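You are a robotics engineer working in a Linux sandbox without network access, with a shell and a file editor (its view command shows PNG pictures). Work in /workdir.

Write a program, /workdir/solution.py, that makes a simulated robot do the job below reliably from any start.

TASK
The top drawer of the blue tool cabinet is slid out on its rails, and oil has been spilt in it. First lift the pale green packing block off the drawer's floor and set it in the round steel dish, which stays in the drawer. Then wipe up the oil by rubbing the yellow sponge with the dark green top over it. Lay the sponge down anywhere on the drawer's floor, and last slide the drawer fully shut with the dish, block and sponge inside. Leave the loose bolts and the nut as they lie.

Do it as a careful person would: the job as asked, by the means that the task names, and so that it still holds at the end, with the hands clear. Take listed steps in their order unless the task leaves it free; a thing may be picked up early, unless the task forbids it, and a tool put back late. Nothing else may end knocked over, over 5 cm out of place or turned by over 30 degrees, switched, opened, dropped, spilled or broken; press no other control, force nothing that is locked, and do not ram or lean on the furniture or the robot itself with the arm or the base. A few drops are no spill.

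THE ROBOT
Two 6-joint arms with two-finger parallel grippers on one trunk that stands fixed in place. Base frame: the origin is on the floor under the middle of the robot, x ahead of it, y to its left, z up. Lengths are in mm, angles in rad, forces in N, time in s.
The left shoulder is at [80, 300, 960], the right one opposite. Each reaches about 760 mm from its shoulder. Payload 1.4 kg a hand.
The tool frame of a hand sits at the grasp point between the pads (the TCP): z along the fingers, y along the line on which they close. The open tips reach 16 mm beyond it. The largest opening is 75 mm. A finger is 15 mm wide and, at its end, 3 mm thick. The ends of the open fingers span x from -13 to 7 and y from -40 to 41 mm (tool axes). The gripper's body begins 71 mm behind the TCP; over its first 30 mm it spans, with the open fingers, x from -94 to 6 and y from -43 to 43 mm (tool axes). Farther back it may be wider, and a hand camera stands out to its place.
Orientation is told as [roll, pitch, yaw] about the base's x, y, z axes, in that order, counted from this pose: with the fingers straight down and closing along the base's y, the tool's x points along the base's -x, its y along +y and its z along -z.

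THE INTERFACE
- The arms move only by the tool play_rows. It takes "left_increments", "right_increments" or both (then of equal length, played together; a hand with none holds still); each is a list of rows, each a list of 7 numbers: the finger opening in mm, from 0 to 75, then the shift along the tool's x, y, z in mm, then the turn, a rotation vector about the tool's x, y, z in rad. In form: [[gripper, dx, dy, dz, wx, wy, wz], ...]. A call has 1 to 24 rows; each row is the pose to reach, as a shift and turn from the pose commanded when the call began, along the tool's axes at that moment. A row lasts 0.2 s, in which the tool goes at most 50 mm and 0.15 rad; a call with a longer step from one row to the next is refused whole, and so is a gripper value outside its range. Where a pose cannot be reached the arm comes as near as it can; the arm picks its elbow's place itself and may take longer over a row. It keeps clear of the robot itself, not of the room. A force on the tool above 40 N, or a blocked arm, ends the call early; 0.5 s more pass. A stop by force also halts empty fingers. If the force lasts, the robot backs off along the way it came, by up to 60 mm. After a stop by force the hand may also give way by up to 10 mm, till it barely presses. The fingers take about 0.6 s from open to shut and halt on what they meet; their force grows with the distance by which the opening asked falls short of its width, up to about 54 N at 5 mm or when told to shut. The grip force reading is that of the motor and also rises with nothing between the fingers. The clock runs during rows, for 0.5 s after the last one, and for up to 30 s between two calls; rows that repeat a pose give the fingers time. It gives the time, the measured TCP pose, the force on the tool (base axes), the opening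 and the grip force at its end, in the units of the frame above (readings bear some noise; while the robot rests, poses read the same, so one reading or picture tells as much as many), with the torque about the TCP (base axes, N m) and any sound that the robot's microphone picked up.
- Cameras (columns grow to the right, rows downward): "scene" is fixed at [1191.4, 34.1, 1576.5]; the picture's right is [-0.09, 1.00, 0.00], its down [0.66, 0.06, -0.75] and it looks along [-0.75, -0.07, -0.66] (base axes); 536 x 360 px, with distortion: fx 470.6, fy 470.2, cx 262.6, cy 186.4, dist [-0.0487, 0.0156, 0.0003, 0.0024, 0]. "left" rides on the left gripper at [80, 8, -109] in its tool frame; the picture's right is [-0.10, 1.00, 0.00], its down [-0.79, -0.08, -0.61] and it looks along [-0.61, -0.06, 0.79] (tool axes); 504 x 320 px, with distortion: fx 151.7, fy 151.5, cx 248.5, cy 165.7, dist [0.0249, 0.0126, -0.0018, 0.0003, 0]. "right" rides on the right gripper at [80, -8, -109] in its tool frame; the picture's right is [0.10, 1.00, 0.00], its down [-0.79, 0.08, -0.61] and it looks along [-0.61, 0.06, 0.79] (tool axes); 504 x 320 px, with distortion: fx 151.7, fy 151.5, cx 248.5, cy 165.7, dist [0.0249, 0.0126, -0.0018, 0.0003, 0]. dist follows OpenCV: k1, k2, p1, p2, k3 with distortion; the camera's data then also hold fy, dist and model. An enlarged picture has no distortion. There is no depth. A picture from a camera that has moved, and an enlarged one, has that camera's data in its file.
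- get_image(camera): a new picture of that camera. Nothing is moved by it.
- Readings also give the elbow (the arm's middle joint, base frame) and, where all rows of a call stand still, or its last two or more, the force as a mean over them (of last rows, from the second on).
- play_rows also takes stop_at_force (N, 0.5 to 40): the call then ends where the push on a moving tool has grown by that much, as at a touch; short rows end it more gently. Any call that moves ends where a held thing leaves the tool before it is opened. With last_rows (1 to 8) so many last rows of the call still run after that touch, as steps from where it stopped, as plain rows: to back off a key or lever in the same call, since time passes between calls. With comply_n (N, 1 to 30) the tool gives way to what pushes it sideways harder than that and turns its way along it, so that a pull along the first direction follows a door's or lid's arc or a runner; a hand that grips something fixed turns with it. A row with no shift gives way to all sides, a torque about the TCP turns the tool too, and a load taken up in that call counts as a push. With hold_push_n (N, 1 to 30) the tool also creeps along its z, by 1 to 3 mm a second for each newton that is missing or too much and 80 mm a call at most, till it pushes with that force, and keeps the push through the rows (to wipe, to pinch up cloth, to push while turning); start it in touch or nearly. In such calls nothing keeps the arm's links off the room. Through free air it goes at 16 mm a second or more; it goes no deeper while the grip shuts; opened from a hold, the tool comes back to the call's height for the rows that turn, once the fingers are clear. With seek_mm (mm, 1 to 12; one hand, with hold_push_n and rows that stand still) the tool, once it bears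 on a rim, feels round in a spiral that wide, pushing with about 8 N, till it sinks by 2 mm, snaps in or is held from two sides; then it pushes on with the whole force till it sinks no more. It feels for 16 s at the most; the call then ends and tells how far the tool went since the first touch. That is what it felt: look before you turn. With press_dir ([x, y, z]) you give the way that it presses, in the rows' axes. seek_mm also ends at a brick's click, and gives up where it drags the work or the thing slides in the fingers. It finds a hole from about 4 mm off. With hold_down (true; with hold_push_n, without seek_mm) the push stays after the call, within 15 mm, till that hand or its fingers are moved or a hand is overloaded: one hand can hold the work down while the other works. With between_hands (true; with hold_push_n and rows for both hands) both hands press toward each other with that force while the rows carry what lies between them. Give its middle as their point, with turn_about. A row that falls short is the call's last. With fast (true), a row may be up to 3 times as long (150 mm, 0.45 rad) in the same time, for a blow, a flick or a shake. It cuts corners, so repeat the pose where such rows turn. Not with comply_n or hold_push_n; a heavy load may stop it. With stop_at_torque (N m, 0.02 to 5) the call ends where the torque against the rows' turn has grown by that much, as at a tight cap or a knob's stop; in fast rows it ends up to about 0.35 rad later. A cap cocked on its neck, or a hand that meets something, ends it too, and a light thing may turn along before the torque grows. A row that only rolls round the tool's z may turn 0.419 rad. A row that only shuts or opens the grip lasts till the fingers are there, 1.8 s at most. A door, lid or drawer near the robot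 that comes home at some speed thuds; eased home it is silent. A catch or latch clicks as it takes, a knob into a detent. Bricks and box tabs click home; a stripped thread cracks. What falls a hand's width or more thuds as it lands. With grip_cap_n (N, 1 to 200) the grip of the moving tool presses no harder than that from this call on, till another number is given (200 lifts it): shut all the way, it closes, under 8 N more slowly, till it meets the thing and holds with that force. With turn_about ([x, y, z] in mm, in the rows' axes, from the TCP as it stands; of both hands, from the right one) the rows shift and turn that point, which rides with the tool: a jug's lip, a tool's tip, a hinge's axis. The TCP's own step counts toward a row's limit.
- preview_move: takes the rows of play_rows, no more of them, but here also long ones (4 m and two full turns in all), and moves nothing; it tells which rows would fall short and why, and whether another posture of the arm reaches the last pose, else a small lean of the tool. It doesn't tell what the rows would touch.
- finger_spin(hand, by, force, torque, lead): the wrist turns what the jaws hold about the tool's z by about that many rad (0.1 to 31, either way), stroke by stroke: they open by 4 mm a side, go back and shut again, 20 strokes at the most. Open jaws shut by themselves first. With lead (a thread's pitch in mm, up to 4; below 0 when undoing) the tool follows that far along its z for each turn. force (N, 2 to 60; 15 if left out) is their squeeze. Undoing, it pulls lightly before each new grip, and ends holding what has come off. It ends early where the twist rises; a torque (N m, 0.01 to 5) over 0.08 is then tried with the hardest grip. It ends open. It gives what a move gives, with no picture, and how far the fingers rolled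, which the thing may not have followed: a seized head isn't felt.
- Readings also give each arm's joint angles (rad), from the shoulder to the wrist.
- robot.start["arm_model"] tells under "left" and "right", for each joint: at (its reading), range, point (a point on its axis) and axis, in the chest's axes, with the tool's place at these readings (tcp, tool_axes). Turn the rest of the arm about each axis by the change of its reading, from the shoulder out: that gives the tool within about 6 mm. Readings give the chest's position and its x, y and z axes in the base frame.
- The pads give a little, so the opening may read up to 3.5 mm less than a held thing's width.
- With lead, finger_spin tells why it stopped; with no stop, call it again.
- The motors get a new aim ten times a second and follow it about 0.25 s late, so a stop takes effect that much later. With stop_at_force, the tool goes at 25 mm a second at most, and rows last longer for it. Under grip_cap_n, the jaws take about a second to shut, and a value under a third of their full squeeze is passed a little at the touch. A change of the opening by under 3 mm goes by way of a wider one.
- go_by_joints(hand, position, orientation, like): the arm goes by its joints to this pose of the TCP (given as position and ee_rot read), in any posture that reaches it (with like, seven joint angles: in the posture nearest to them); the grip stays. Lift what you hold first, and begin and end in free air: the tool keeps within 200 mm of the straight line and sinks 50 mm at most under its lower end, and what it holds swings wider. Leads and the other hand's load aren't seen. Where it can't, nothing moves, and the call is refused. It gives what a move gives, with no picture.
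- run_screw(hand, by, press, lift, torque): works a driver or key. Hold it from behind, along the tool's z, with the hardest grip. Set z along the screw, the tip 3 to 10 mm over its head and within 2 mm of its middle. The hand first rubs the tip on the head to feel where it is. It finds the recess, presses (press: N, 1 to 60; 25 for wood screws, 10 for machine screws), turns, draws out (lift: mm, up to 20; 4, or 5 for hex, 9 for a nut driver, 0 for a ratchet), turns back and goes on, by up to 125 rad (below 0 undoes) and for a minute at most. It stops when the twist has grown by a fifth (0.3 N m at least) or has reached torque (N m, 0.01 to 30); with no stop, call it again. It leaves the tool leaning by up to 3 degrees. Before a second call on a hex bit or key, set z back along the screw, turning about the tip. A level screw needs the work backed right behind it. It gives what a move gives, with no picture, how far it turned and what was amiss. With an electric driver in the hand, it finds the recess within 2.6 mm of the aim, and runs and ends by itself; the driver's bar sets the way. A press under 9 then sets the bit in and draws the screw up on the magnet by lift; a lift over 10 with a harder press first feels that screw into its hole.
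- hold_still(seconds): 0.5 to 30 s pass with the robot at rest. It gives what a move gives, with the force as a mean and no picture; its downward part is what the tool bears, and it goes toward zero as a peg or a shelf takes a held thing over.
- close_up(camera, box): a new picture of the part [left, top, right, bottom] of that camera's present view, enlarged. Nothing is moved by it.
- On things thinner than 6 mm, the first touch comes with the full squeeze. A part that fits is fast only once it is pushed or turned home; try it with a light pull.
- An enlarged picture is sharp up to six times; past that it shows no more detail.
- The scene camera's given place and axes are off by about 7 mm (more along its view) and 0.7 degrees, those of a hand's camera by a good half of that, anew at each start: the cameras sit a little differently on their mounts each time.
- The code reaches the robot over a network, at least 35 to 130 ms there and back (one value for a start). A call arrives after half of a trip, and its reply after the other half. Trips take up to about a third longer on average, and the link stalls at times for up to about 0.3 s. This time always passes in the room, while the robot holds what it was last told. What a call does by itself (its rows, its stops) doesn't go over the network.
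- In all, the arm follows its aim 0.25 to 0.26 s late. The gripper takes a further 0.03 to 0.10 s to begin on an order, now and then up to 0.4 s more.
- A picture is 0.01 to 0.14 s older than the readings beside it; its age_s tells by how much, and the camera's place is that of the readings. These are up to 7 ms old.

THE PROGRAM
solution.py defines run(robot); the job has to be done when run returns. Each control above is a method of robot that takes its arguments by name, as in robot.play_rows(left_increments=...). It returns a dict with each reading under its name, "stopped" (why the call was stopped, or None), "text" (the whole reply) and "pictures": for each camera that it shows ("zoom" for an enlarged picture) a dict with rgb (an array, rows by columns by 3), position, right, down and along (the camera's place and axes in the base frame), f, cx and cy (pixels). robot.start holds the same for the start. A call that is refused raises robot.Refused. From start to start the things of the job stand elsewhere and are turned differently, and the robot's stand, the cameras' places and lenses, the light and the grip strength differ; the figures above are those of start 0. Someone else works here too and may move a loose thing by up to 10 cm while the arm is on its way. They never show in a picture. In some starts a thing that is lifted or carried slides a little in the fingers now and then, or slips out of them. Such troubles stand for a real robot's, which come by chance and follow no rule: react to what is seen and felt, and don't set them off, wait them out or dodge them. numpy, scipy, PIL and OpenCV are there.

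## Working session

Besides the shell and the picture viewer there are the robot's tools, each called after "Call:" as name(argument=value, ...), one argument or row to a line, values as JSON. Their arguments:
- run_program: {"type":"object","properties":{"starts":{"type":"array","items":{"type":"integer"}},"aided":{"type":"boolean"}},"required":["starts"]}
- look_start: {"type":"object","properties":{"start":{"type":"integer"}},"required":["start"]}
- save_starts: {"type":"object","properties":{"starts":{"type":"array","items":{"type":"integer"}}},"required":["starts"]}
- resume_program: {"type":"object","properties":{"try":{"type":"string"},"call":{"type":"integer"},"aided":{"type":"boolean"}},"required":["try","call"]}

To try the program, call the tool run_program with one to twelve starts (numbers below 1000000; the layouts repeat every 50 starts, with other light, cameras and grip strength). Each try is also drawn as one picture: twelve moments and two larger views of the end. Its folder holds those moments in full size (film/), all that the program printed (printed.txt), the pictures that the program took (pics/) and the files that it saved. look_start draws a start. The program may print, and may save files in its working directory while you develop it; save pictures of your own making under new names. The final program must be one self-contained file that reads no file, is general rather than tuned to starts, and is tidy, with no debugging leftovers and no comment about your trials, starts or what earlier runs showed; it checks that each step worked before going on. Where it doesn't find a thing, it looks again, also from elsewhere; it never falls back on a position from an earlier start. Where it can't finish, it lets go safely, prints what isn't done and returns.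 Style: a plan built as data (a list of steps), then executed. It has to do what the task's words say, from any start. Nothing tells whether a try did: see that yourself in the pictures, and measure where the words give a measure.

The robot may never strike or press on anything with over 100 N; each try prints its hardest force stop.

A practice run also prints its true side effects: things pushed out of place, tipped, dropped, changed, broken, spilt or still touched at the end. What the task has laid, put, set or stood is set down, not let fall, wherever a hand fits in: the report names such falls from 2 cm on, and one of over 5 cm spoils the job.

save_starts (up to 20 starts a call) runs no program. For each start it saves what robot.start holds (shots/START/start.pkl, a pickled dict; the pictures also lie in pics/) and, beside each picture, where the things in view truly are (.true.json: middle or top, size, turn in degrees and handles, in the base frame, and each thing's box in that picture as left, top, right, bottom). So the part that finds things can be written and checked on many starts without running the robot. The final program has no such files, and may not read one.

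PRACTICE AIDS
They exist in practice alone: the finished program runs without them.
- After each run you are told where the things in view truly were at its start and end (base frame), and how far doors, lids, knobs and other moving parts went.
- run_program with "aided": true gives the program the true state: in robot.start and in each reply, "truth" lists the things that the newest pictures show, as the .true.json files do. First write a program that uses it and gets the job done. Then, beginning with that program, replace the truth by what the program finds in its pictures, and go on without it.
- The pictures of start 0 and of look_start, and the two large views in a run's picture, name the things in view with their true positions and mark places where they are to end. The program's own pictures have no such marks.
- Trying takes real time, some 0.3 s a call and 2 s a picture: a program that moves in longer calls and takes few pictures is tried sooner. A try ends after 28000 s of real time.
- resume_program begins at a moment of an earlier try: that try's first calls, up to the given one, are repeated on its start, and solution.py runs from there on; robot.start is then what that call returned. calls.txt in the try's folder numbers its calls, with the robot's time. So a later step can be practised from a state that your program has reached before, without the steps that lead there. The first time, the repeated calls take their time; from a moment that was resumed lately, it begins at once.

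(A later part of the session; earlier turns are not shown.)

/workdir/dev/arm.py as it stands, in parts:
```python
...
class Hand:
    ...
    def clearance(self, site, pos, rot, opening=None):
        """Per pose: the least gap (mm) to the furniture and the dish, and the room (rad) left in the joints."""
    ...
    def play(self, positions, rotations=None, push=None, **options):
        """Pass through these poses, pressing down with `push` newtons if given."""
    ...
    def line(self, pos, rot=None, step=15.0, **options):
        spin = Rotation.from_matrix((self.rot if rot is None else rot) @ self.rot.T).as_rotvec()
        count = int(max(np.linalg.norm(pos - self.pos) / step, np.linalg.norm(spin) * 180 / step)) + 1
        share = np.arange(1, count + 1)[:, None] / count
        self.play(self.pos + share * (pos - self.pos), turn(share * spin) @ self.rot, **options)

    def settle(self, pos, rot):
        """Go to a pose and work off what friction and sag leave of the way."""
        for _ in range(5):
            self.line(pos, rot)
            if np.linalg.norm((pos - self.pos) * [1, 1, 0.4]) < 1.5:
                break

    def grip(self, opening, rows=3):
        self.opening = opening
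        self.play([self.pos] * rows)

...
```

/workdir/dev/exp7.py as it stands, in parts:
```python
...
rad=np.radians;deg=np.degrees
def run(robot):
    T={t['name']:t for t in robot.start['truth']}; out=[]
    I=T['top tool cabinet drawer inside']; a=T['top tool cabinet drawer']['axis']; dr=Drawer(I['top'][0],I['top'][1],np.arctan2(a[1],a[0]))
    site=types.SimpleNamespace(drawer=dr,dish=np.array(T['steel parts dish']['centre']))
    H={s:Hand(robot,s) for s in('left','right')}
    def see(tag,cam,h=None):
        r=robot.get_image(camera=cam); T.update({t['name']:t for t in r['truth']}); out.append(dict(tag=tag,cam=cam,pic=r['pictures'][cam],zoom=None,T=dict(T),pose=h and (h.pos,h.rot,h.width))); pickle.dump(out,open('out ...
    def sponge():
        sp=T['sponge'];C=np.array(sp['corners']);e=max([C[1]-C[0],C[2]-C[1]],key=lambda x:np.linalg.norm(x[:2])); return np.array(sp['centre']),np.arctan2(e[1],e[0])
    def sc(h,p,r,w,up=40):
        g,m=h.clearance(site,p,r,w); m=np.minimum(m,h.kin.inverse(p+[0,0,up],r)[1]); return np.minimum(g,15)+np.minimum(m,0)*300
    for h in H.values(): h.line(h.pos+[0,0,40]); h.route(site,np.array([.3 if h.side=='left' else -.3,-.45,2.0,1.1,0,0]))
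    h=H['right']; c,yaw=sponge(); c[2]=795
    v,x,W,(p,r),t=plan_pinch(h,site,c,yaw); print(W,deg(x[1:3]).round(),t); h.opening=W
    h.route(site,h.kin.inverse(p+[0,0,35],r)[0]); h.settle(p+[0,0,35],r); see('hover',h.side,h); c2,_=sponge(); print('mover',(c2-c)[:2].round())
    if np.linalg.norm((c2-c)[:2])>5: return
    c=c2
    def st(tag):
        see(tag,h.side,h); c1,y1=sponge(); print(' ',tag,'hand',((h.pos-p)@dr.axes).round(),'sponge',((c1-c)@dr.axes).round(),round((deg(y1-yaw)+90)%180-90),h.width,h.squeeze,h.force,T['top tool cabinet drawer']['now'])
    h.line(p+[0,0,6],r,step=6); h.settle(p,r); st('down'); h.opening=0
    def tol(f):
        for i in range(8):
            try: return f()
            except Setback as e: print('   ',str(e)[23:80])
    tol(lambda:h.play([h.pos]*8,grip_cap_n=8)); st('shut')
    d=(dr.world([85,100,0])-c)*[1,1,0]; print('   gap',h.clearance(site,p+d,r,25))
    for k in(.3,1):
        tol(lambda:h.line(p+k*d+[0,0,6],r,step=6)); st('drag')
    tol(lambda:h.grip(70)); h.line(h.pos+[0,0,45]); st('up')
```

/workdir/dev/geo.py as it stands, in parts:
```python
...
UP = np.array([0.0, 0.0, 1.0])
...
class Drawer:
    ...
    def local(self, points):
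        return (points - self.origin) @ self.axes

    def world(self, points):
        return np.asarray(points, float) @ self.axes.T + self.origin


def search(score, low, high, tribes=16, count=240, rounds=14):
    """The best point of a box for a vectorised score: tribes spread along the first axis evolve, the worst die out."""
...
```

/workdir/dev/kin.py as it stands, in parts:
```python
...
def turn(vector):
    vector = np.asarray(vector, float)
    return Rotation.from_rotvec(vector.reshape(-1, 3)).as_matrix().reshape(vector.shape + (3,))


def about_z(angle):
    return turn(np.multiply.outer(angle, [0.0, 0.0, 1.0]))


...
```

Call:
run_program(
  starts=[18,41],
  aided=true,
)

```text
start 18: the program ran to its end; ended at 148 s after 86 calls; force stops 1, the hardest at 40 N; side effects: none; picture: runs/015_start18/film.png
truly, at the start (base frame, mm): packing block middle [414.0, 16.0, 803.0], turned -136.0 degrees; steel parts dish middle [366.0, 158.0, 816.0], turned -144.0 degrees; sponge middle [668.0, -203.0, 812.0]; top tool cabinet drawer inside top [577.0, 68.0, 795.0], turned -45.0 degrees; top tool cabinet drawer middle [506.0, -3.0, 838.0], slid to 375.0 (shut 0.0, open 375.0); bolt middle [568.0, 185.0, 803.0], turned -41.0 degrees; nut middle [656.0, 78.0, 799.0], turned -25.0 degrees; index card middle [658.0, 375.0, 961.0], turned -45.0 degrees; second tool cabinet drawer middle [771.0, 262.0, 687.0], slid to 0.0 (shut 0.0, open 375.0); plastic cup middle [806.0, 240.0, 1010.0], turned -45.0 degrees
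truly, at the end (base frame, mm): packing block middle [414.0, 16.0, 803.0], turned -136.0 degrees; steel parts dish middle [366.0, 158.0, 816.0], turned -144.0 degrees; sponge middle [668.0, -203.0, 816.0]; top tool cabinet drawer inside top [577.0, 68.0, 795.0], turned -45.0 degrees; top tool cabinet drawer middle [506.0, -3.0, 838.0], slid to 374.9 (shut 0.0, open 375.0); bolt middle [773.0, -41.0, 803.0], turned -16.0 degrees; nut middle [656.0, 78.0, 799.0], turned -25.0 degrees; bolt middle [568.0, 185.0, 803.0], turned -41.0 degrees; index card middle [658.0, 375.0, 961.0], turned -45.0 degrees
truly, parts that move: top tool cabinet drawer slides from 0 (shut) to 375 (open) mm: 375 at the start, 374.8 to 375 on the way, 374.9 at the end; second tool cabinet drawer slides from 0 (shut) to 375 (open) mm: 0 at the start, 0 to 0 on the way, 0 at the end
75 [ 23. -10.] [12.6, 0.0, 5.1, 36.1, 22.3]
mover [0. 0.]
  shut 200 [-0.1, -1, 0.1] hand [-1. -2.  7.] sponge [-1.  0.  1.] -10 8.7 51.2 [-2.8  0.1  2.2] 375.0
  pull hand [  2. -16.   1.] sponge [-0. -4.  0.] -6 8.0 45.5 [ 4.4 -3.4  0.8] 375.0
  pull hand [  6. -34.   8.] sponge [  4. -13.   3.] 0 8.0 46.0 [16.2 -3.9 -2.6] 375.0
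  pull hand [  3. -53.  17.] sponge [  4. -21.   9.] 1 8.0 45.8 [  7.9 -21.4  -5.8] 375.0
    stopped in row 9 (right hand): the arm was blocked; the c
  pull hand [  4. -56.  24.] sponge [  4. -21.  13.] 1 7.6 45.2 [ 16.2 -18.3  -5.7] 375.0
    stopped in row 8 (right hand): the arm was blocked; the c
    stopped in row 9 (right hand): the arm was blocked; the c
    stopped in row 9 (right hand): the arm was blocked; the c
    stopped in row 9 (right hand): the arm was blocked; the c
    stopped in row 9 (right hand): the arm was blocked; the c
    stopped in row 9 (right hand): the arm was blocked; the c
  pull hand [  1. -96.  30.] sponge [  1. -19.  14.] 6 0.4 4.7 [ 12.  -17.   -5.4] 375.0
[[669.0, -139.0, 839.0], [592.0, -125.0, 845.0], [643.0, -244.0, 833.0], [707.0, -237.0, 826.0]]
  shut 200 [-0.1, 0, 1] hand [-0. -2.  5.] sponge [-4.  2.  6.] -10 5.7 34.1 [-0.9 -0.2  1.1] 374.9
  pull hand [ 1. -1. 25.] sponge [-1.  4. 17.] -9 3.8 55.4 [-5.  -2.2 -3.2] 374.9
  pull hand [ 0.  2. 54.] sponge [ 0.  6. 30.] -11 3.8 54.9 [12.5  4.  -3.9] 374.9
  pull hand [ 1.  3. 74.] sponge [-3.  8. 39.] -13 2.3 55.2 [17.9  3.7 -8.1] 374.9
  pull hand [ 1.  2. 92.] sponge [-3.  8. 49.] -12 2.3 54.4 [  8.4  -4.2 -12.6] 374.9
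  pull hand [  2.  -0. 119.] sponge [-4.  8. 63.] -8 2.3 55.1 [ 24.2  -0.2 -15.4] 374.8
    stopped in row 6 (right hand): the force on the tool pass
  pull hand [  5.   4. 111.] sponge [-1. 10. 60.] -9 2.3 55.1 [ -3.6  -8.7 -19. ] 374.9
[[704.0, -171.0, 900.0], [645.0, -177.0, 906.0], [656.0, -256.0, 858.0], [711.0, -238.0, 834.0]]
{'name': 'sponge', 'centre': [668.0, -203.0, 816.0], 'corners': [[685.0, -151.0, 822.0], [625.0, -170.0, 805.0], [651.0, -255.0, 810.0], [712.0, -236.0, 825.0]], 'top_z': 837.0}

start 41: the program ran to its end; ended at 80 s after 58 calls; force stops 2, the hardest at 40 N; side effects: sponge was laid on the spill, not wiped over it; sponge was let fall 3 cm into its place; picture: runs/015_start41/film.png
truly, at the start (base frame, mm): packing block middle [425.0, -62.0, 803.0], turned -154.0 degrees; steel parts dish middle [361.0, 93.0, 816.0], turned -18.0 degrees; sponge middle [612.0, -284.0, 811.0]; top tool cabinet drawer inside top [577.0, -3.0, 795.0], turned -45.0 degrees; top tool cabinet drawer middle [506.0, -74.0, 838.0], slid to 375.0 (shut 0.0, open 375.0); bolt middle [568.0, 115.0, 803.0], turned -41.0 degrees; index card middle [658.0, 304.0, 961.0], turned -45.0 degrees; rubber stamp middle [707.0, 467.0, 997.0], turned -45.0 degrees
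truly, at the end (base frame, mm): packing block middle [439.0, -47.0, 803.0], turned -154.0 degrees; steel parts dish middle [376.0, 107.0, 816.0], turned -18.0 degrees; sponge middle [626.0, -270.0, 812.0]; top tool cabinet drawer inside top [591.0, 12.0, 795.0], turned -45.0 degrees; top tool cabinet drawer middle [520.0, -59.0, 838.0], slid to 354.6 (shut 0.0, open 375.0); bolt middle [787.0, -97.0, 803.0], turned -16.0 degrees; index card middle [658.0, 304.0, 961.0], turned -45.0 degrees; plastic cup middle [806.0, 170.0, 1010.0], turned -45.0 degrees; rubber stamp middle [707.0, 467.0, 997.0], turned -45.0 degrees
truly, parts that move: top tool cabinet drawer slides from 0 (shut) to 375 (open) mm: 375 at the start, 354.6 to 375 on the way, 354.6 at the end
75 [ 28. -14.] [4.2, 0.0, 4.6, 35.1, 24.0]
mover [0. 0.]
  shut 200 [-0.1, -1, 0.1] hand [-3.  2.  4.] sponge [ 1. -1.  2.] -4 8.8 33.3 [2.7 1.5 1.2] 375.0
  pull hand [  0. -15.   7.] sponge [ 3. -8.  3.] -1 8.3 27.7 [ 9.9 -2.8  0.1] 375.0
    stopped in row 14 (right hand): the held thing left the t
  pull hand [ -6. -70.   5.] sponge [0. 0. 0.] 0 0.0 46.3 [-2.6 -0.7  0.1] 375.0
[[614.0, -230.0, 823.0], [562.0, -261.0, 799.0], [604.0, -343.0, 814.0], [660.0, -307.0, 823.0]]
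  shut 200 [-0.1, 0, 1] hand [-1.  3.  6.] sponge [ 1. -0.  2.] -5 6.8 32.1 [6.2 2.8 3. ] 375.0
  pull hand [-3.  1. 23.] sponge [ 1. -1.  5.] -1 2.5 59.8 [ 6.9  1.9 -1.8] 375.0
  pull hand [ 4.  1. 52.] sponge [ 5. -2. 18.] 2 2.3 59.4 [-5.4 -5.8 -6. ] 375.0
  pull hand [ 5.  0. 68.] sponge [ 5. -2. 24.] 2 2.2 59.9 [ -9.5 -10.1 -13.5] 373.5
  pull hand [-2. -3. 82.] sponge [-6. -4. 29.] 2 2.2 59.9 [ -7.7 -13.4 -23.4] 359.7
    stopped in row 9 (right hand): the force on the tool pass
  pull hand [-4. -2. 84.] sponge [-11.  -4.  30.] 2 2.2 60.3 [ -3.7 -10.4 -21.2] 354.8
    stopped in row 8 (right hand): the force on the tool pass
  pull hand [-5. -1. 90.] sponge [-11.  -4.  32.] 2 2.2 59.7 [  4.1  -8.  -24.1] 354.6
[[604.0, -224.0, 877.0], [575.0, -250.0, 842.0], [619.0, -329.0, 814.0], [668.0, -283.0, 834.0]]
{'name': 'sponge', 'centre': [626.0, -270.0, 812.0], 'corners': [[629.0, -216.0, 824.0], [576.0, -246.0, 801.0], [619.0, -329.0, 814.0], [675.0, -293.0, 823.0]], 'top_z': 829.0}
```

```bash
cd /workdir/dev; python3 - <<'E'
s=open('exp7.py').read()
a=s.index("    h.line(p+[0,0,6],r,step=6)")
s=s[:a]+'''    def tol(f):
        for i in range(2):
            try: return f()
            except Setback as e: print('   ',str(e)[23:80])
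    def corners():
        see('c',h.side,h); C=dr.local(np.array(T['sponge']['corners']))+[375-T['top tool cabinet drawer']['now'],0,-795]; d=np.maximum(C[:,0]-201,C[:,1]-300); return C[np.argsort(-d)]
    C=corners(); print(C.round().tolist()); A=dr.world(C[0]*[1,1,0]+[0,0,p[2]])
    h.line(p+[0,0,6],r,step=6); h.settle(p,r); h.opening=0; tol(lambda:h.play([h.pos]*8))
    for ang,ext,up in((0,15,5),(20,15,5),(40,15,5),(0,15,5),(-30,15,5),(-55,15,5),(-75,10,5),(0,15,5),(40,0,5),(0,0,60),(-40,0,60),(30,-10,80),(0,25,5),(-60,20,5),(0,35,5)):
        M=about_z(rad(ang)); d=M@(p-A); g=A+d*(1+ext/np.linalg.norm(d))+up*UP
        def f(x):
            rr=turn(x[:,:3])@M@r; gg,m=h.clearance(site,g+x[:,3:],rr,10); return 2*np.minimum(gg,6)+300*np.minimum(m,0)-10*(x[:,:3]**2).sum(1)-np.linalg.norm(x[:,3:],axis=1)*.5
        x,_=search(f,[-1.2]*3+[-50,-50,0],[1.2]*3+[50,50,30],4)
        tol(lambda:h.line(g+x[3:],turn(x[:3])@M@r,step=5)); C=corners()
        print(ang,ext,up,np.linalg.norm(x[3:]).round(),'hand',dr.local(h.pos).round(),'A,B',C[:2].round().tolist(),h.width,(h.force@dr.axes).round(),T['top tool cabinet drawer']['now'])
        if h.width<1 or max(C[0,0]-201,C[0,1]-300)<0: break
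    tol(lambda:h.grip(75)); print(corners().round().tolist())
'''
open('exp9.py','w').write(s)
E
cat kin.py geo.py arm.py pinch0.py exp9.py > ../solution.py
```

```text
(no output)
```

Call:
run_program(
  starts=[18,1],
  aided=true,
)

```text
start 18: the program ran to its end; ended at 106 s after 56 calls; force stops 1, the hardest at 40 N; side effects: cabinet drawer4 is still touched; sponge is still touched; sponge was laid on the spill, not wiped over it; picture: runs/016_start18/film.png
truly, at the start (base frame, mm): packing block middle [414.0, 16.0, 803.0], turned -136.0 degrees; steel parts dish middle [366.0, 158.0, 816.0], turned -144.0 degrees; sponge middle [668.0, -203.0, 812.0]; top tool cabinet drawer inside top [577.0, 68.0, 795.0], turned -45.0 degrees; top tool cabinet drawer middle [506.0, -3.0, 838.0], slid to 375.0 (shut 0.0, open 375.0); bolt middle [568.0, 185.0, 803.0], turned -41.0 degrees; nut middle [656.0, 78.0, 799.0], turned -25.0 degrees; index card middle [658.0, 375.0, 961.0], turned -45.0 degrees; second tool cabinet drawer middle [771.0, 262.0, 687.0], slid to 0.0 (shut 0.0, open 375.0); plastic cup middle [806.0, 240.0, 1010.0], turned -45.0 degrees
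truly, at the end (base frame, mm): packing block middle [424.0, 26.0, 803.0], turned -136.0 degrees; steel parts dish middle [376.0, 168.0, 816.0], turned -144.0 degrees; sponge middle [685.0, -189.0, 815.0]; top tool cabinet drawer inside top [587.0, 78.0, 795.0], turned -45.0 degrees; top tool cabinet drawer middle [516.0, 7.0, 838.0], slid to 360.7 (shut 0.0, open 375.0); bolt middle [783.0, -31.0, 803.0], turned -16.0 degrees; nut middle [666.0, 88.0, 799.0], turned -25.0 degrees; bolt middle [578.0, 195.0, 803.0], turned -41.0 degrees; index card middle [658.0, 375.0, 961.0], turned -45.0 degrees; second tool cabinet drawer middle [771.0, 262.0, 687.0], slid to 0.0 (shut 0.0, open 375.0); plastic cup middle [806.0, 240.0, 1010.0], turned -45.0 degrees
truly, parts that move: top tool cabinet drawer slides from 0 (shut) to 375 (open) mm: 375 at the start, 345.9 to 375 on the way, 360.7 at the end; second tool cabinet drawer slides from 0 (shut) to 375 (open) mm: 0 at the start, 0 to 0 on the way, 0 at the end
75 [ 23. -10.] [12.6, 0.0, 5.1, 36.1, 22.3]
mover [0. 0.]
[[122.0, 310.0, 29.0], [175.0, 281.0, 4.0], [133.0, 202.0, 4.0], [80.0, 231.0, 29.0]]
0 15 5 0.0 hand [114. 208. 827.] A,B [[122.0, 310.0, 29.0], [175.0, 276.0, 29.0]] 8.7 [-10.   5.   2.] 375.0
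20 15 5 0.0 hand [141. 203. 830.] A,B [[122.0, 310.0, 28.0], [182.0, 286.0, 9.0]] 8.7 [ 8. -1.  0.] 375.0
40 15 5 28.0 hand [156. 208. 831.] A,B [[122.0, 310.0, 28.0], [185.0, 296.0, 12.0]] 8.4 [15. -2.  0.] 375.0
0 15 5 0.0 hand [132. 206. 827.] A,B [[122.0, 310.0, 28.0], [180.0, 284.0, 7.0]] 8.7 [ 5. -0.  1.] 375.0
-30 15 5 0.0 hand [ 72. 221. 828.] A,B [[129.0, 310.0, 9.0], [156.0, 259.0, 27.0]] 8.7 [15. -5.  3.] 374.9
    stopped in row 16 (right hand): the force on the tool pas
-55 15 5 0.0 hand [ 27. 251. 839.] A,B [[139.0, 304.0, 9.0], [40.0, 286.0, 15.0]] 8.7 [13. -7.  3.] 350.3
-75 10 5 20.0 hand [ 15. 262. 837.] A,B [[139.0, 304.0, 9.0], [39.0, 299.0, 11.0]] 7.2 [ 21. -14.   6.] 346.6
0 15 5 0.0 hand [100. 213. 824.] A,B [[123.0, 310.0, 30.0], [180.0, 285.0, 27.0]] 7.2 [ 3. -2. -1.] 346.0
40 0 5 24.0 hand [153. 221. 834.] A,B [[123.0, 310.0, 30.0], [182.0, 300.0, 29.0]] 6.8 [-2. -1. -2.] 357.1
0 0 60 0.0 hand [127. 219. 866.] A,B [[124.0, 311.0, 30.0], [181.0, 296.0, 32.0]] 6.8 [ 5. -2. -5.] 357.3
-40 0 60 0.0 hand [ 65. 240. 879.] A,B [[136.0, 310.0, 32.0], [60.0, 274.0, 56.0]] 6.8 [ 5. -3. -3.] 357.3
30 -10 80 0.0 hand [144. 233. 898.] A,B [[125.0, 311.0, 32.0], [184.0, 298.0, 29.0]] 6.8 [ 3. -3. -8.] 358.5
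0 25 5 0.0 hand [117. 204. 854.] A,B [[126.0, 310.0, 31.0], [182.0, 288.0, 33.0]] 6.1 [-9.  4.  0.] 358.9
-60 20 5 0.0 hand [ 30. 259. 864.] A,B [[139.0, 304.0, 25.0], [40.0, 300.0, 26.0]] 3.8 [-1. -3. 13.] 359.0
0 35 5 0.0 hand [ 81. 199. 822.] A,B [[124.0, 310.0, 31.0], [167.0, 265.0, 27.0]] 3.4 [3. 1. 3.] 358.9
[[124.0, 310.0, 31.0], [173.0, 274.0, 28.0], [67.0, 243.0, 13.0], [111.0, 204.0, 9.0]]

start 1: the program ran to its end; ended at 86 s after 50 calls; force stops 1, the hardest at 40 N; side effects: sponge is still touched; picture: runs/016_start1/film.png
truly, at the start (base frame, mm): packing block middle [444.0, 24.0, 803.0], turned 109.0 degrees; steel parts dish middle [377.0, 185.0, 816.0], turned -98.0 degrees; sponge middle [606.0, -186.0, 811.0]; top tool cabinet drawer inside top [577.0, 68.0, 795.0], turned -45.0 degrees; top tool cabinet drawer middle [506.0, -3.0, 838.0], slid to 375.0 (shut 0.0, open 375.0); bolt middle [568.0, 185.0, 803.0], turned -41.0 degrees; nut middle [656.0, 78.0, 799.0], turned -25.0 degrees; index card middle [658.0, 375.0, 961.0], turned -45.0 degrees; second tool cabinet drawer middle [771.0, 262.0, 687.0], slid to 0.0 (shut 0.0, open 375.0); plastic cup middle [806.0, 240.0, 1010.0], turned -45.0 degrees
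truly, at the end (base frame, mm): packing block middle [452.0, 32.0, 803.0], turned 109.0 degrees; steel parts dish middle [385.0, 193.0, 816.0], turned -98.0 degrees; sponge middle [635.0, -203.0, 811.0]; top tool cabinet drawer inside top [585.0, 76.0, 795.0], turned -45.0 degrees; top tool cabinet drawer middle [514.0, 5.0, 838.0], slid to 363.6 (shut 0.0, open 375.0); bolt middle [781.0, -33.0, 803.0], turned -16.0 degrees; nut middle [664.0, 86.0, 799.0], turned -25.0 degrees; bolt middle [576.0, 193.0, 803.0], turned -41.0 degrees; index card middle [658.0, 375.0, 961.0], turned -45.0 degrees
truly, parts that move: top tool cabinet drawer slides from 0 (shut) to 375 (open) mm: 375 at the start, 359.2 to 375 on the way, 363.6 at the end; second tool cabinet drawer slides from 0 (shut) to 375 (open) mm: 0 at the start, 0 to 0 on the way, 0 at the end
75 [ 29. -18.] [10.8, 0.0, 6.0, 36.3, 26.1]
mover [0. 0.]
[[221.0, 203.0, 29.0], [178.0, 250.0, 4.0], [139.0, 149.0, 29.0], [105.0, 198.0, 28.0]]
0 15 5 0.0 hand [131. 165. 830.] A,B [[221.0, 203.0, 29.0], [180.0, 254.0, 28.0]] 8.8 [16. -4.  1.] 374.9
20 15 5 0.0 hand [143. 143. 829.] A,B [[222.0, 203.0, 29.0], [168.0, 245.0, 4.0]] 8.7 [-8.  4. -0.] 374.8
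40 15 5 2.0 hand [162. 114. 836.] A,B [[221.0, 202.0, 29.0], [166.0, 111.0, 21.0]] 8.5 [14.  6. -2.] 374.7
0 15 5 0.0 hand [129. 146. 834.] A,B [[221.0, 203.0, 29.0], [170.0, 246.0, 28.0]] 8.5 [13. -0.  1.] 373.7
-30 15 5 0.0 hand [102. 192. 827.] A,B [[221.0, 203.0, 29.0], [192.0, 257.0, 29.0]] 8.3 [ 4. -4.  2.] 359.3
    stopped in row 6 (right hand): the force on the tool pass
-55 15 5 9.0 hand [117. 233. 828.] A,B [[205.0, 193.0, 17.0], [200.0, 258.0, 17.0]] 8.2 [-12.  -5.   2.] 359.2
-75 10 5 24.0 hand [135. 255. 850.] A,B [[221.0, 203.0, 29.0], [205.0, 194.0, 17.0]] 8.2 [  5. -15.   0.] 359.3
0 15 5 0.0 hand [124. 201. 837.] A,B [[221.0, 203.0, 29.0], [201.0, 259.0, 28.0]] 7.9 [ 6. -6.  2.] 361.1
40 0 5 10.0 hand [165. 137. 821.] A,B [[221.0, 203.0, 29.0], [165.0, 240.0, 28.0]] 8.1 [-8.  1. -3.] 375.0
0 0 60 0.0 hand [164. 155. 839.] A,B [[221.0, 203.0, 29.0], [177.0, 251.0, 28.0]] 8.1 [ 1.  1. -9.] 375.0
-40 0 60 0.0 hand [134. 209. 889.] A,B [[221.0, 203.0, 29.0], [199.0, 260.0, 19.0]] 7.8 [-12.  -0.   3.] 364.4
30 -10 80 0.0 hand [136. 209. 890.] A,B [[221.0, 203.0, 29.0], [199.0, 260.0, 19.0]] 7.8 [-6. -2. -0.] 364.4
0 25 5 0.0 hand [112. 184. 853.] A,B [[221.0, 203.0, 29.0], [192.0, 257.0, 26.0]] 7.7 [-10.   0.   4.] 364.3
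-60 20 5 12.0 hand [114. 237. 841.] A,B [[205.0, 194.0, 17.0], [201.0, 259.0, 26.0]] 7.8 [-11.  -6.   5.] 363.7
0 35 5 0.0 hand [112. 220. 839.] A,B [[221.0, 203.0, 29.0], [201.0, 259.0, 26.0]] 7.7 [-8. -2.  3.] 363.6
[[221.0, 203.0, 29.0], [201.0, 259.0, 26.0], [121.0, 267.0, 17.0], [119.0, 206.0, 5.0]]
```

```bash
cd /workdir/dev; ls -la; cat kin.py geo.py
```

```text
total 17532
drwxr-xr-x 2 agent agent    4096 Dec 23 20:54 .
drwxr-xr-x 7 agent agent    4096 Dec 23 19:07 ..
-rw-r--r-- 1 agent agent    1939 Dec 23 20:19 a0
-rw-r--r-- 1 agent agent    1903 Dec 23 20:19 a1
-rw-r--r-- 1 agent agent   50067 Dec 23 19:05 all.txt
-rw-r--r-- 1 agent agent    5087 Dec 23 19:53 arm.py
-rw-r--r-- 1 agent agent    1127 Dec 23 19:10 common.py
-rw-r--r-- 1 agent agent    2014 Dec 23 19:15 exp1.py
-rw-r--r-- 1 agent agent    9172 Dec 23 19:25 exp2.py
-rw-r--r-- 1 agent agent    2108 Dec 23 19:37 exp3.py
-rw-r--r-- 1 agent agent    2552 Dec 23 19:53 exp4.py
-rw-r--r-- 1 agent agent    2625 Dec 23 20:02 exp5.py
-rw-r--r-- 1 agent agent    3297 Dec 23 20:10 exp6.py
-rw-r--r-- 1 agent agent    2183 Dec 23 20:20 exp7.py
-rw-r--r-- 1 agent agent    2692 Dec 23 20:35 exp8.py
-rw-r--r-- 1 agent agent    3090 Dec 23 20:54 exp9.py
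-rw-r--r-- 1 agent agent    1633 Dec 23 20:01 f2.py
-rw-r--r-- 1 agent agent     645 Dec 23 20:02 f3.py
-rw-r--r-- 1 agent agent     369 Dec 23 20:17 f4.py
-rw-r--r-- 1 agent agent    1534 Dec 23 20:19 f5.py
-rw-r--r-- 1 agent agent    1703 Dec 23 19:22 feas.py
-rw-r--r-- 1 agent agent    4821 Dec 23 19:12 fitdims.py
-rw-r--r-- 1 agent agent    4996 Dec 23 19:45 fitdims2.py
-rw-r--r-- 1 agent agent    4015 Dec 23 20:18 geo.py
-rw-r--r-- 1 agent agent    2770 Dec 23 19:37 hand0.py
-rw-r--r-- 1 agent agent    3804 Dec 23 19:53 kin.py
-rw-r--r-- 1 agent agent     752 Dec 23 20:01 lib.py
-rw-r--r-- 1 agent agent    2205 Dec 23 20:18 pinch0.py
-rw-r--r-- 1 agent agent     713 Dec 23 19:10 rect.py
-rw-r--r-- 1 agent agent   14001 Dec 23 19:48 see.py
-rw-r--r-- 1 agent agent    1152 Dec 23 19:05 sheet.py
-rw-r--r-- 1 agent agent 2690409 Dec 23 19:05 sheet0.png
-rw-r--r-- 1 agent agent 2630284 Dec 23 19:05 sheet1.png
-rw-r--r-- 1 agent agent 2553897 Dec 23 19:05 sheet2.png
-rw-r--r-- 1 agent agent 2571972 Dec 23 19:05 sheet3.png
-rw-r--r-- 1 agent agent 2668759 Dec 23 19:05 sheet4.png
-rw-r--r-- 1 agent agent 1529669 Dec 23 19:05 sheet5.png
-rw-r--r-- 1 agent agent    1708 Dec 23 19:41 t1.py
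-rw-r--r-- 1 agent agent    1528 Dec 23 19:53 t2.py
-rw-r--r-- 1 agent agent     513 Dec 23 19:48 t3.py
-rw-r--r-- 1 agent agent    1485 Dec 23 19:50 t4.py
-rw-r--r-- 1 agent agent     694 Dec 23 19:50 t5.py
-rw-r--r-- 1 agent agent    1047 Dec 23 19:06 tab.py
-rw-r--r-- 1 agent agent 1405009 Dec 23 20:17 v.png
-rw-r--r-- 1 agent agent    1057 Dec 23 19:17 v1.py
-rw-r--r-- 1 agent agent 1641675 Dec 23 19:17 v2.png
-rw-r--r-- 1 agent agent     330 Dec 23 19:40 v3.py
-rw-r--r-- 1 agent agent     573 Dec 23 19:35 vo.py
import copy

import numpy as np
import cv2
from scipy.spatial.transform import Rotation

DOWN = np.diag([-1.0, 1.0, -1.0])


def turn(vector):
    vector = np.asarray(vector, float)
    return Rotation.from_rotvec(vector.reshape(-1, 3)).as_matrix().reshape(vector.shape + (3,))


def about_z(angle):
    return turn(np.multiply.outer(angle, [0.0, 0.0, 1.0]))


def tool_pose(reply, side):
    rot = Rotation.from_euler("xyz", reply[side + "_ee_rot"]).as_matrix() @ DOWN
    return np.array(reply[side + "_position"], float), rot


class Kinematics:
    """Closed-form kinematics of one arm; a posture is (swing, shoulder, elbow, wrist pitch, wrist yaw, roll)."""

    def __init__(self, start, side):
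        model = start["arm_model"][side]
        point = np.array(model["point"]) + start["chest position"]
        axis, at, axes = np.array(model["axis"]), np.array(model["at"]), np.array(model["tool_axes"])
        self.base = np.array([point[0][0], point[0][1], point[1][2]])
        self.offset = np.linalg.norm((point[1] - point[0])[:2])
        upper, fore = point[3] - point[1], point[4] - point[3]
        self.upper, self.fore = np.linalg.norm(upper), np.linalg.norm(fore)
        self.crook = at[3] - np.arccos(upper @ fore / self.upper / self.fore)
        wrist = point[5] + axis[5] * ((point[6] - point[5]) @ axis[5])
        self.link = np.linalg.norm(wrist - point[4])
        self.tcp = (np.array(model["tcp"]) + start["chest position"] - wrist) @ axes
        limits = np.array(model["range"])[[0, 1, 3, 4, 5, 6]]
        limits[0] = np.sort(limits[0] * axis[0][2])
        limits[2, 0] = self.crook
        limits[4] -= np.pi / 2
        self.limits = limits

    def inverse(self, pos, rot):
        """Postures for TCP poses, and how far (rad) each is from the nearest joint limit."""
        wrist = pos - rot @ self.tcp - self.base
        swing = np.arctan2(wrist[..., 1], wrist[..., 0])
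        local = about_z(-swing) @ rot
        pitch = np.arctan2(local[..., 0, 2], local[..., 2, 2]) % (2 * np.pi)
        yaw = np.arcsin(np.clip(local[..., 1, 2], -1, 1))
        roll = np.arctan2(local[..., 1, 0], local[..., 1, 1])
        out = np.hypot(wrist[..., 0], wrist[..., 1]) - self.offset - self.link * np.sin(pitch)
        up = wrist[..., 2] - self.link * np.cos(pitch)
        cosine = (out ** 2 + up ** 2 - self.upper ** 2 - self.fore ** 2) / (2 * self.upper * self.fore)
        bend = np.arccos(np.clip(cosine, -1, 1))
        shoulder = np.arctan2(out, up) - np.arctan2(self.fore * np.sin(bend), self.upper + self.fore * np.cos(bend))
        elbow = bend + self.crook
        posture = np.stack([swing, shoulder, elbow, pitch - shoulder - elbow, yaw, roll], -1)
        room = np.minimum(posture - self.limits[:, 0], self.limits[:, 1] - posture) - 0.04
        room[..., 2] = np.where(cosine < 1, room[..., 2] - 0.21, 1 - cosine - 0.25)
        return posture, room.min(-1)

    def joints(self, posture):
        """The shoulder, elbow, pitch joint and wrist points."""
        swing, shoulder, elbow, wrist = np.moveaxis(posture[..., :4], -1, 0)
        angles = np.stack([np.full_like(swing, np.pi / 2), shoulder, shoulder + elbow - self.crook, shoulder + elbow + wrist], -1)
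        lengths = [self.offset, self.upper, self.fore, self.link]
        out, up = np.cumsum(lengths * np.sin(angles), -1), np.cumsum(lengths * np.cos(angles), -1)
        return self.base + np.stack([out * np.cos(swing)[..., None], out * np.sin(swing)[..., None], up], -1)

    def forward(self, posture):
        rot = (about_z(posture[..., 0]) @ turn(np.multiply.outer(posture[..., 1:4].sum(-1), [0.0, 1.0, 0.0]))
               @ turn(np.multiply.outer(posture[..., 4], [-1.0, 0.0, 0.0])) @ about_z(posture[..., 5]))
        return self.joints(posture)[..., 3, :] + rot @ self.tcp, rot

FLOOR = 795.0
FRONT, SIDE, FACE, TRAVEL = 201.0, 300.0, -152.0, 375.0
HANDLE, HANDLE_Z = 255.0, 912.0
DISH_RADIUS, DISH_HEIGHT = 74.0, 42.0
BLOCK, SPONGE = (72.0, 40.0, 16.0), (90.0, 60.0, 31.0)
TIP, OPEN, ARM_RADIUS = 16.0, 75.0, 48.0
UP = np.array([0.0, 0.0, 1.0])

# Boxes (low corner, high corner) in the drawer's frame: u out along the rails, v across, z up.
SLIDING = np.array([[[FRONT, -315, 780], [219, 315, 932]], [[219, -300, 895], [HANDLE, 300, 922]],
                    [[FACE, SIDE, 780], [FRONT, SIDE + 3, 899]], [[FACE, -SIDE - 3, 780], [FRONT, -SIDE, 899]]])
STANDING = np.array([[[-620, -342, 0], [FACE, 342, 969]], [[-620, -330, 960], [-240, 330, 1065]],
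                     [[-620, -330, 960], [-370, 330, 1260]]], float)

# Balls (x, y, z, radius) in the tool's frame; a finger's y counts from its pad.
FINGER = np.array([[4, 1.5, 13, 3], [-7, 1.5, 13, 3], [3, 3, 0, 4], [-17, 3, 0, 4], [1, 6, -18, 6], [-30, 5, -18, 5],
                   [-2, 10, -36, 9], [-25, 10, -36, 9], [-48, 8, -38, 8], [-4, 17, -58, 12], [-30, 17, -58, 12],
                   [-58, 15, -60, 11], [-88, 13, -63, 9]], float)
BODY = np.array([[x, y, -79, 11] for x in (-84, -44, -4) for y in (-34, 0, 34)]
                + [[-44, 0, z, 31] for z in (-105, -135, -165)]
                + [[-82, 0, -102, 17], [10, 0, -118, 10], [35, 0, -118, 10], [60, 0, -118, 11], [86, 0, -120, 21]], float)


def hand_balls(opening):
    finger = FINGER + [0, opening / 2, 0, 0]
    return np.vstack([finger, finger * [1, -1, 1, 1], BODY])


def box_distance(points, boxes):
    points = np.ascontiguousarray(np.moveaxis(points, -1, 0), np.float32)
    nearest = np.inf
    for low, high in boxes.tolist():
        beyond = np.array([np.maximum(a - p, p - b) for a, b, p in zip(low, high, points)])
        nearest = np.minimum(nearest, np.sqrt((np.maximum(beyond, 0) ** 2).sum(0)) + np.minimum(beyond.max(0), 0))
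    return nearest


class Drawer:
    def __init__(self, x, y, heading):
        self.origin, self.axes, self.heading = np.array([x, y, 0.0]), about_z(heading), heading

    def local(self, points):
        return (points - self.origin) @ self.axes

    def world(self, points):
        return np.asarray(points, float) @ self.axes.T + self.origin


def search(score, low, high, tribes=16, count=240, rounds=14):
    """The best point of a box for a vectorised score: tribes spread along the first axis evolve, the worst die out."""
    rng = np.random.default_rng(0)
    low, span = np.array(low, float), np.subtract(high, low)
    points = rng.random((tribes, 2 * count, len(low)))
    points[..., 0] = (points[..., 0] + np.arange(tribes)[:, None]) / tribes
    for spread in np.geomspace(0.15, 0.008, rounds):
        values = score((low + points * span).reshape(-1, len(low))).reshape(points.shape[:2])
        alive = np.argsort(-values.max(1))[:max(2, int(0.88 * len(points)))]
        elite = points[alive[:, None], np.argsort(-values[alive])[:, :count // 20]]
        fresh = np.tile(elite, (1, 19, 1))
        fresh += rng.normal(size=fresh.shape) * spread * rng.random(fresh.shape[:2] + (1,)) * np.r_[0.4, [1.5] * (len(low) - 1)]
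        points = np.clip(np.concatenate([elite, fresh], 1), 0, 1)
    return low + elite[0, 0] * span, values.max()


def apply(rot, vector):
    return (rot @ np.asarray(vector, float)[..., None])[..., 0]


def tool_axes(yaw, pitch, roll):
    return about_z(yaw) @ turn(np.multiply.outer(roll, [1, 0, 0])) @ turn(np.multiply.outer(pitch, [0, 1, 0])) @ DOWN


def tip_depth(rot, opening):
    """How far the lowest corner of the fingertips lies below the TCP."""
    down = -rot[..., 2, :]
    return TIP * down[..., 2] + np.maximum(7 * down[..., 0], -10 * down[..., 0]) + np.abs(down[..., 1]) * (opening / 2 + 2)


def over(spot, rot, opening, height):
    """The TCP position with the pads over a spot and the lowest fingertip at a height above the floor."""
    pos = spot - apply(rot, [-2, 0, 10])
    pos[..., 2] = FLOOR + height + tip_depth(rot, opening)
    return pos
```

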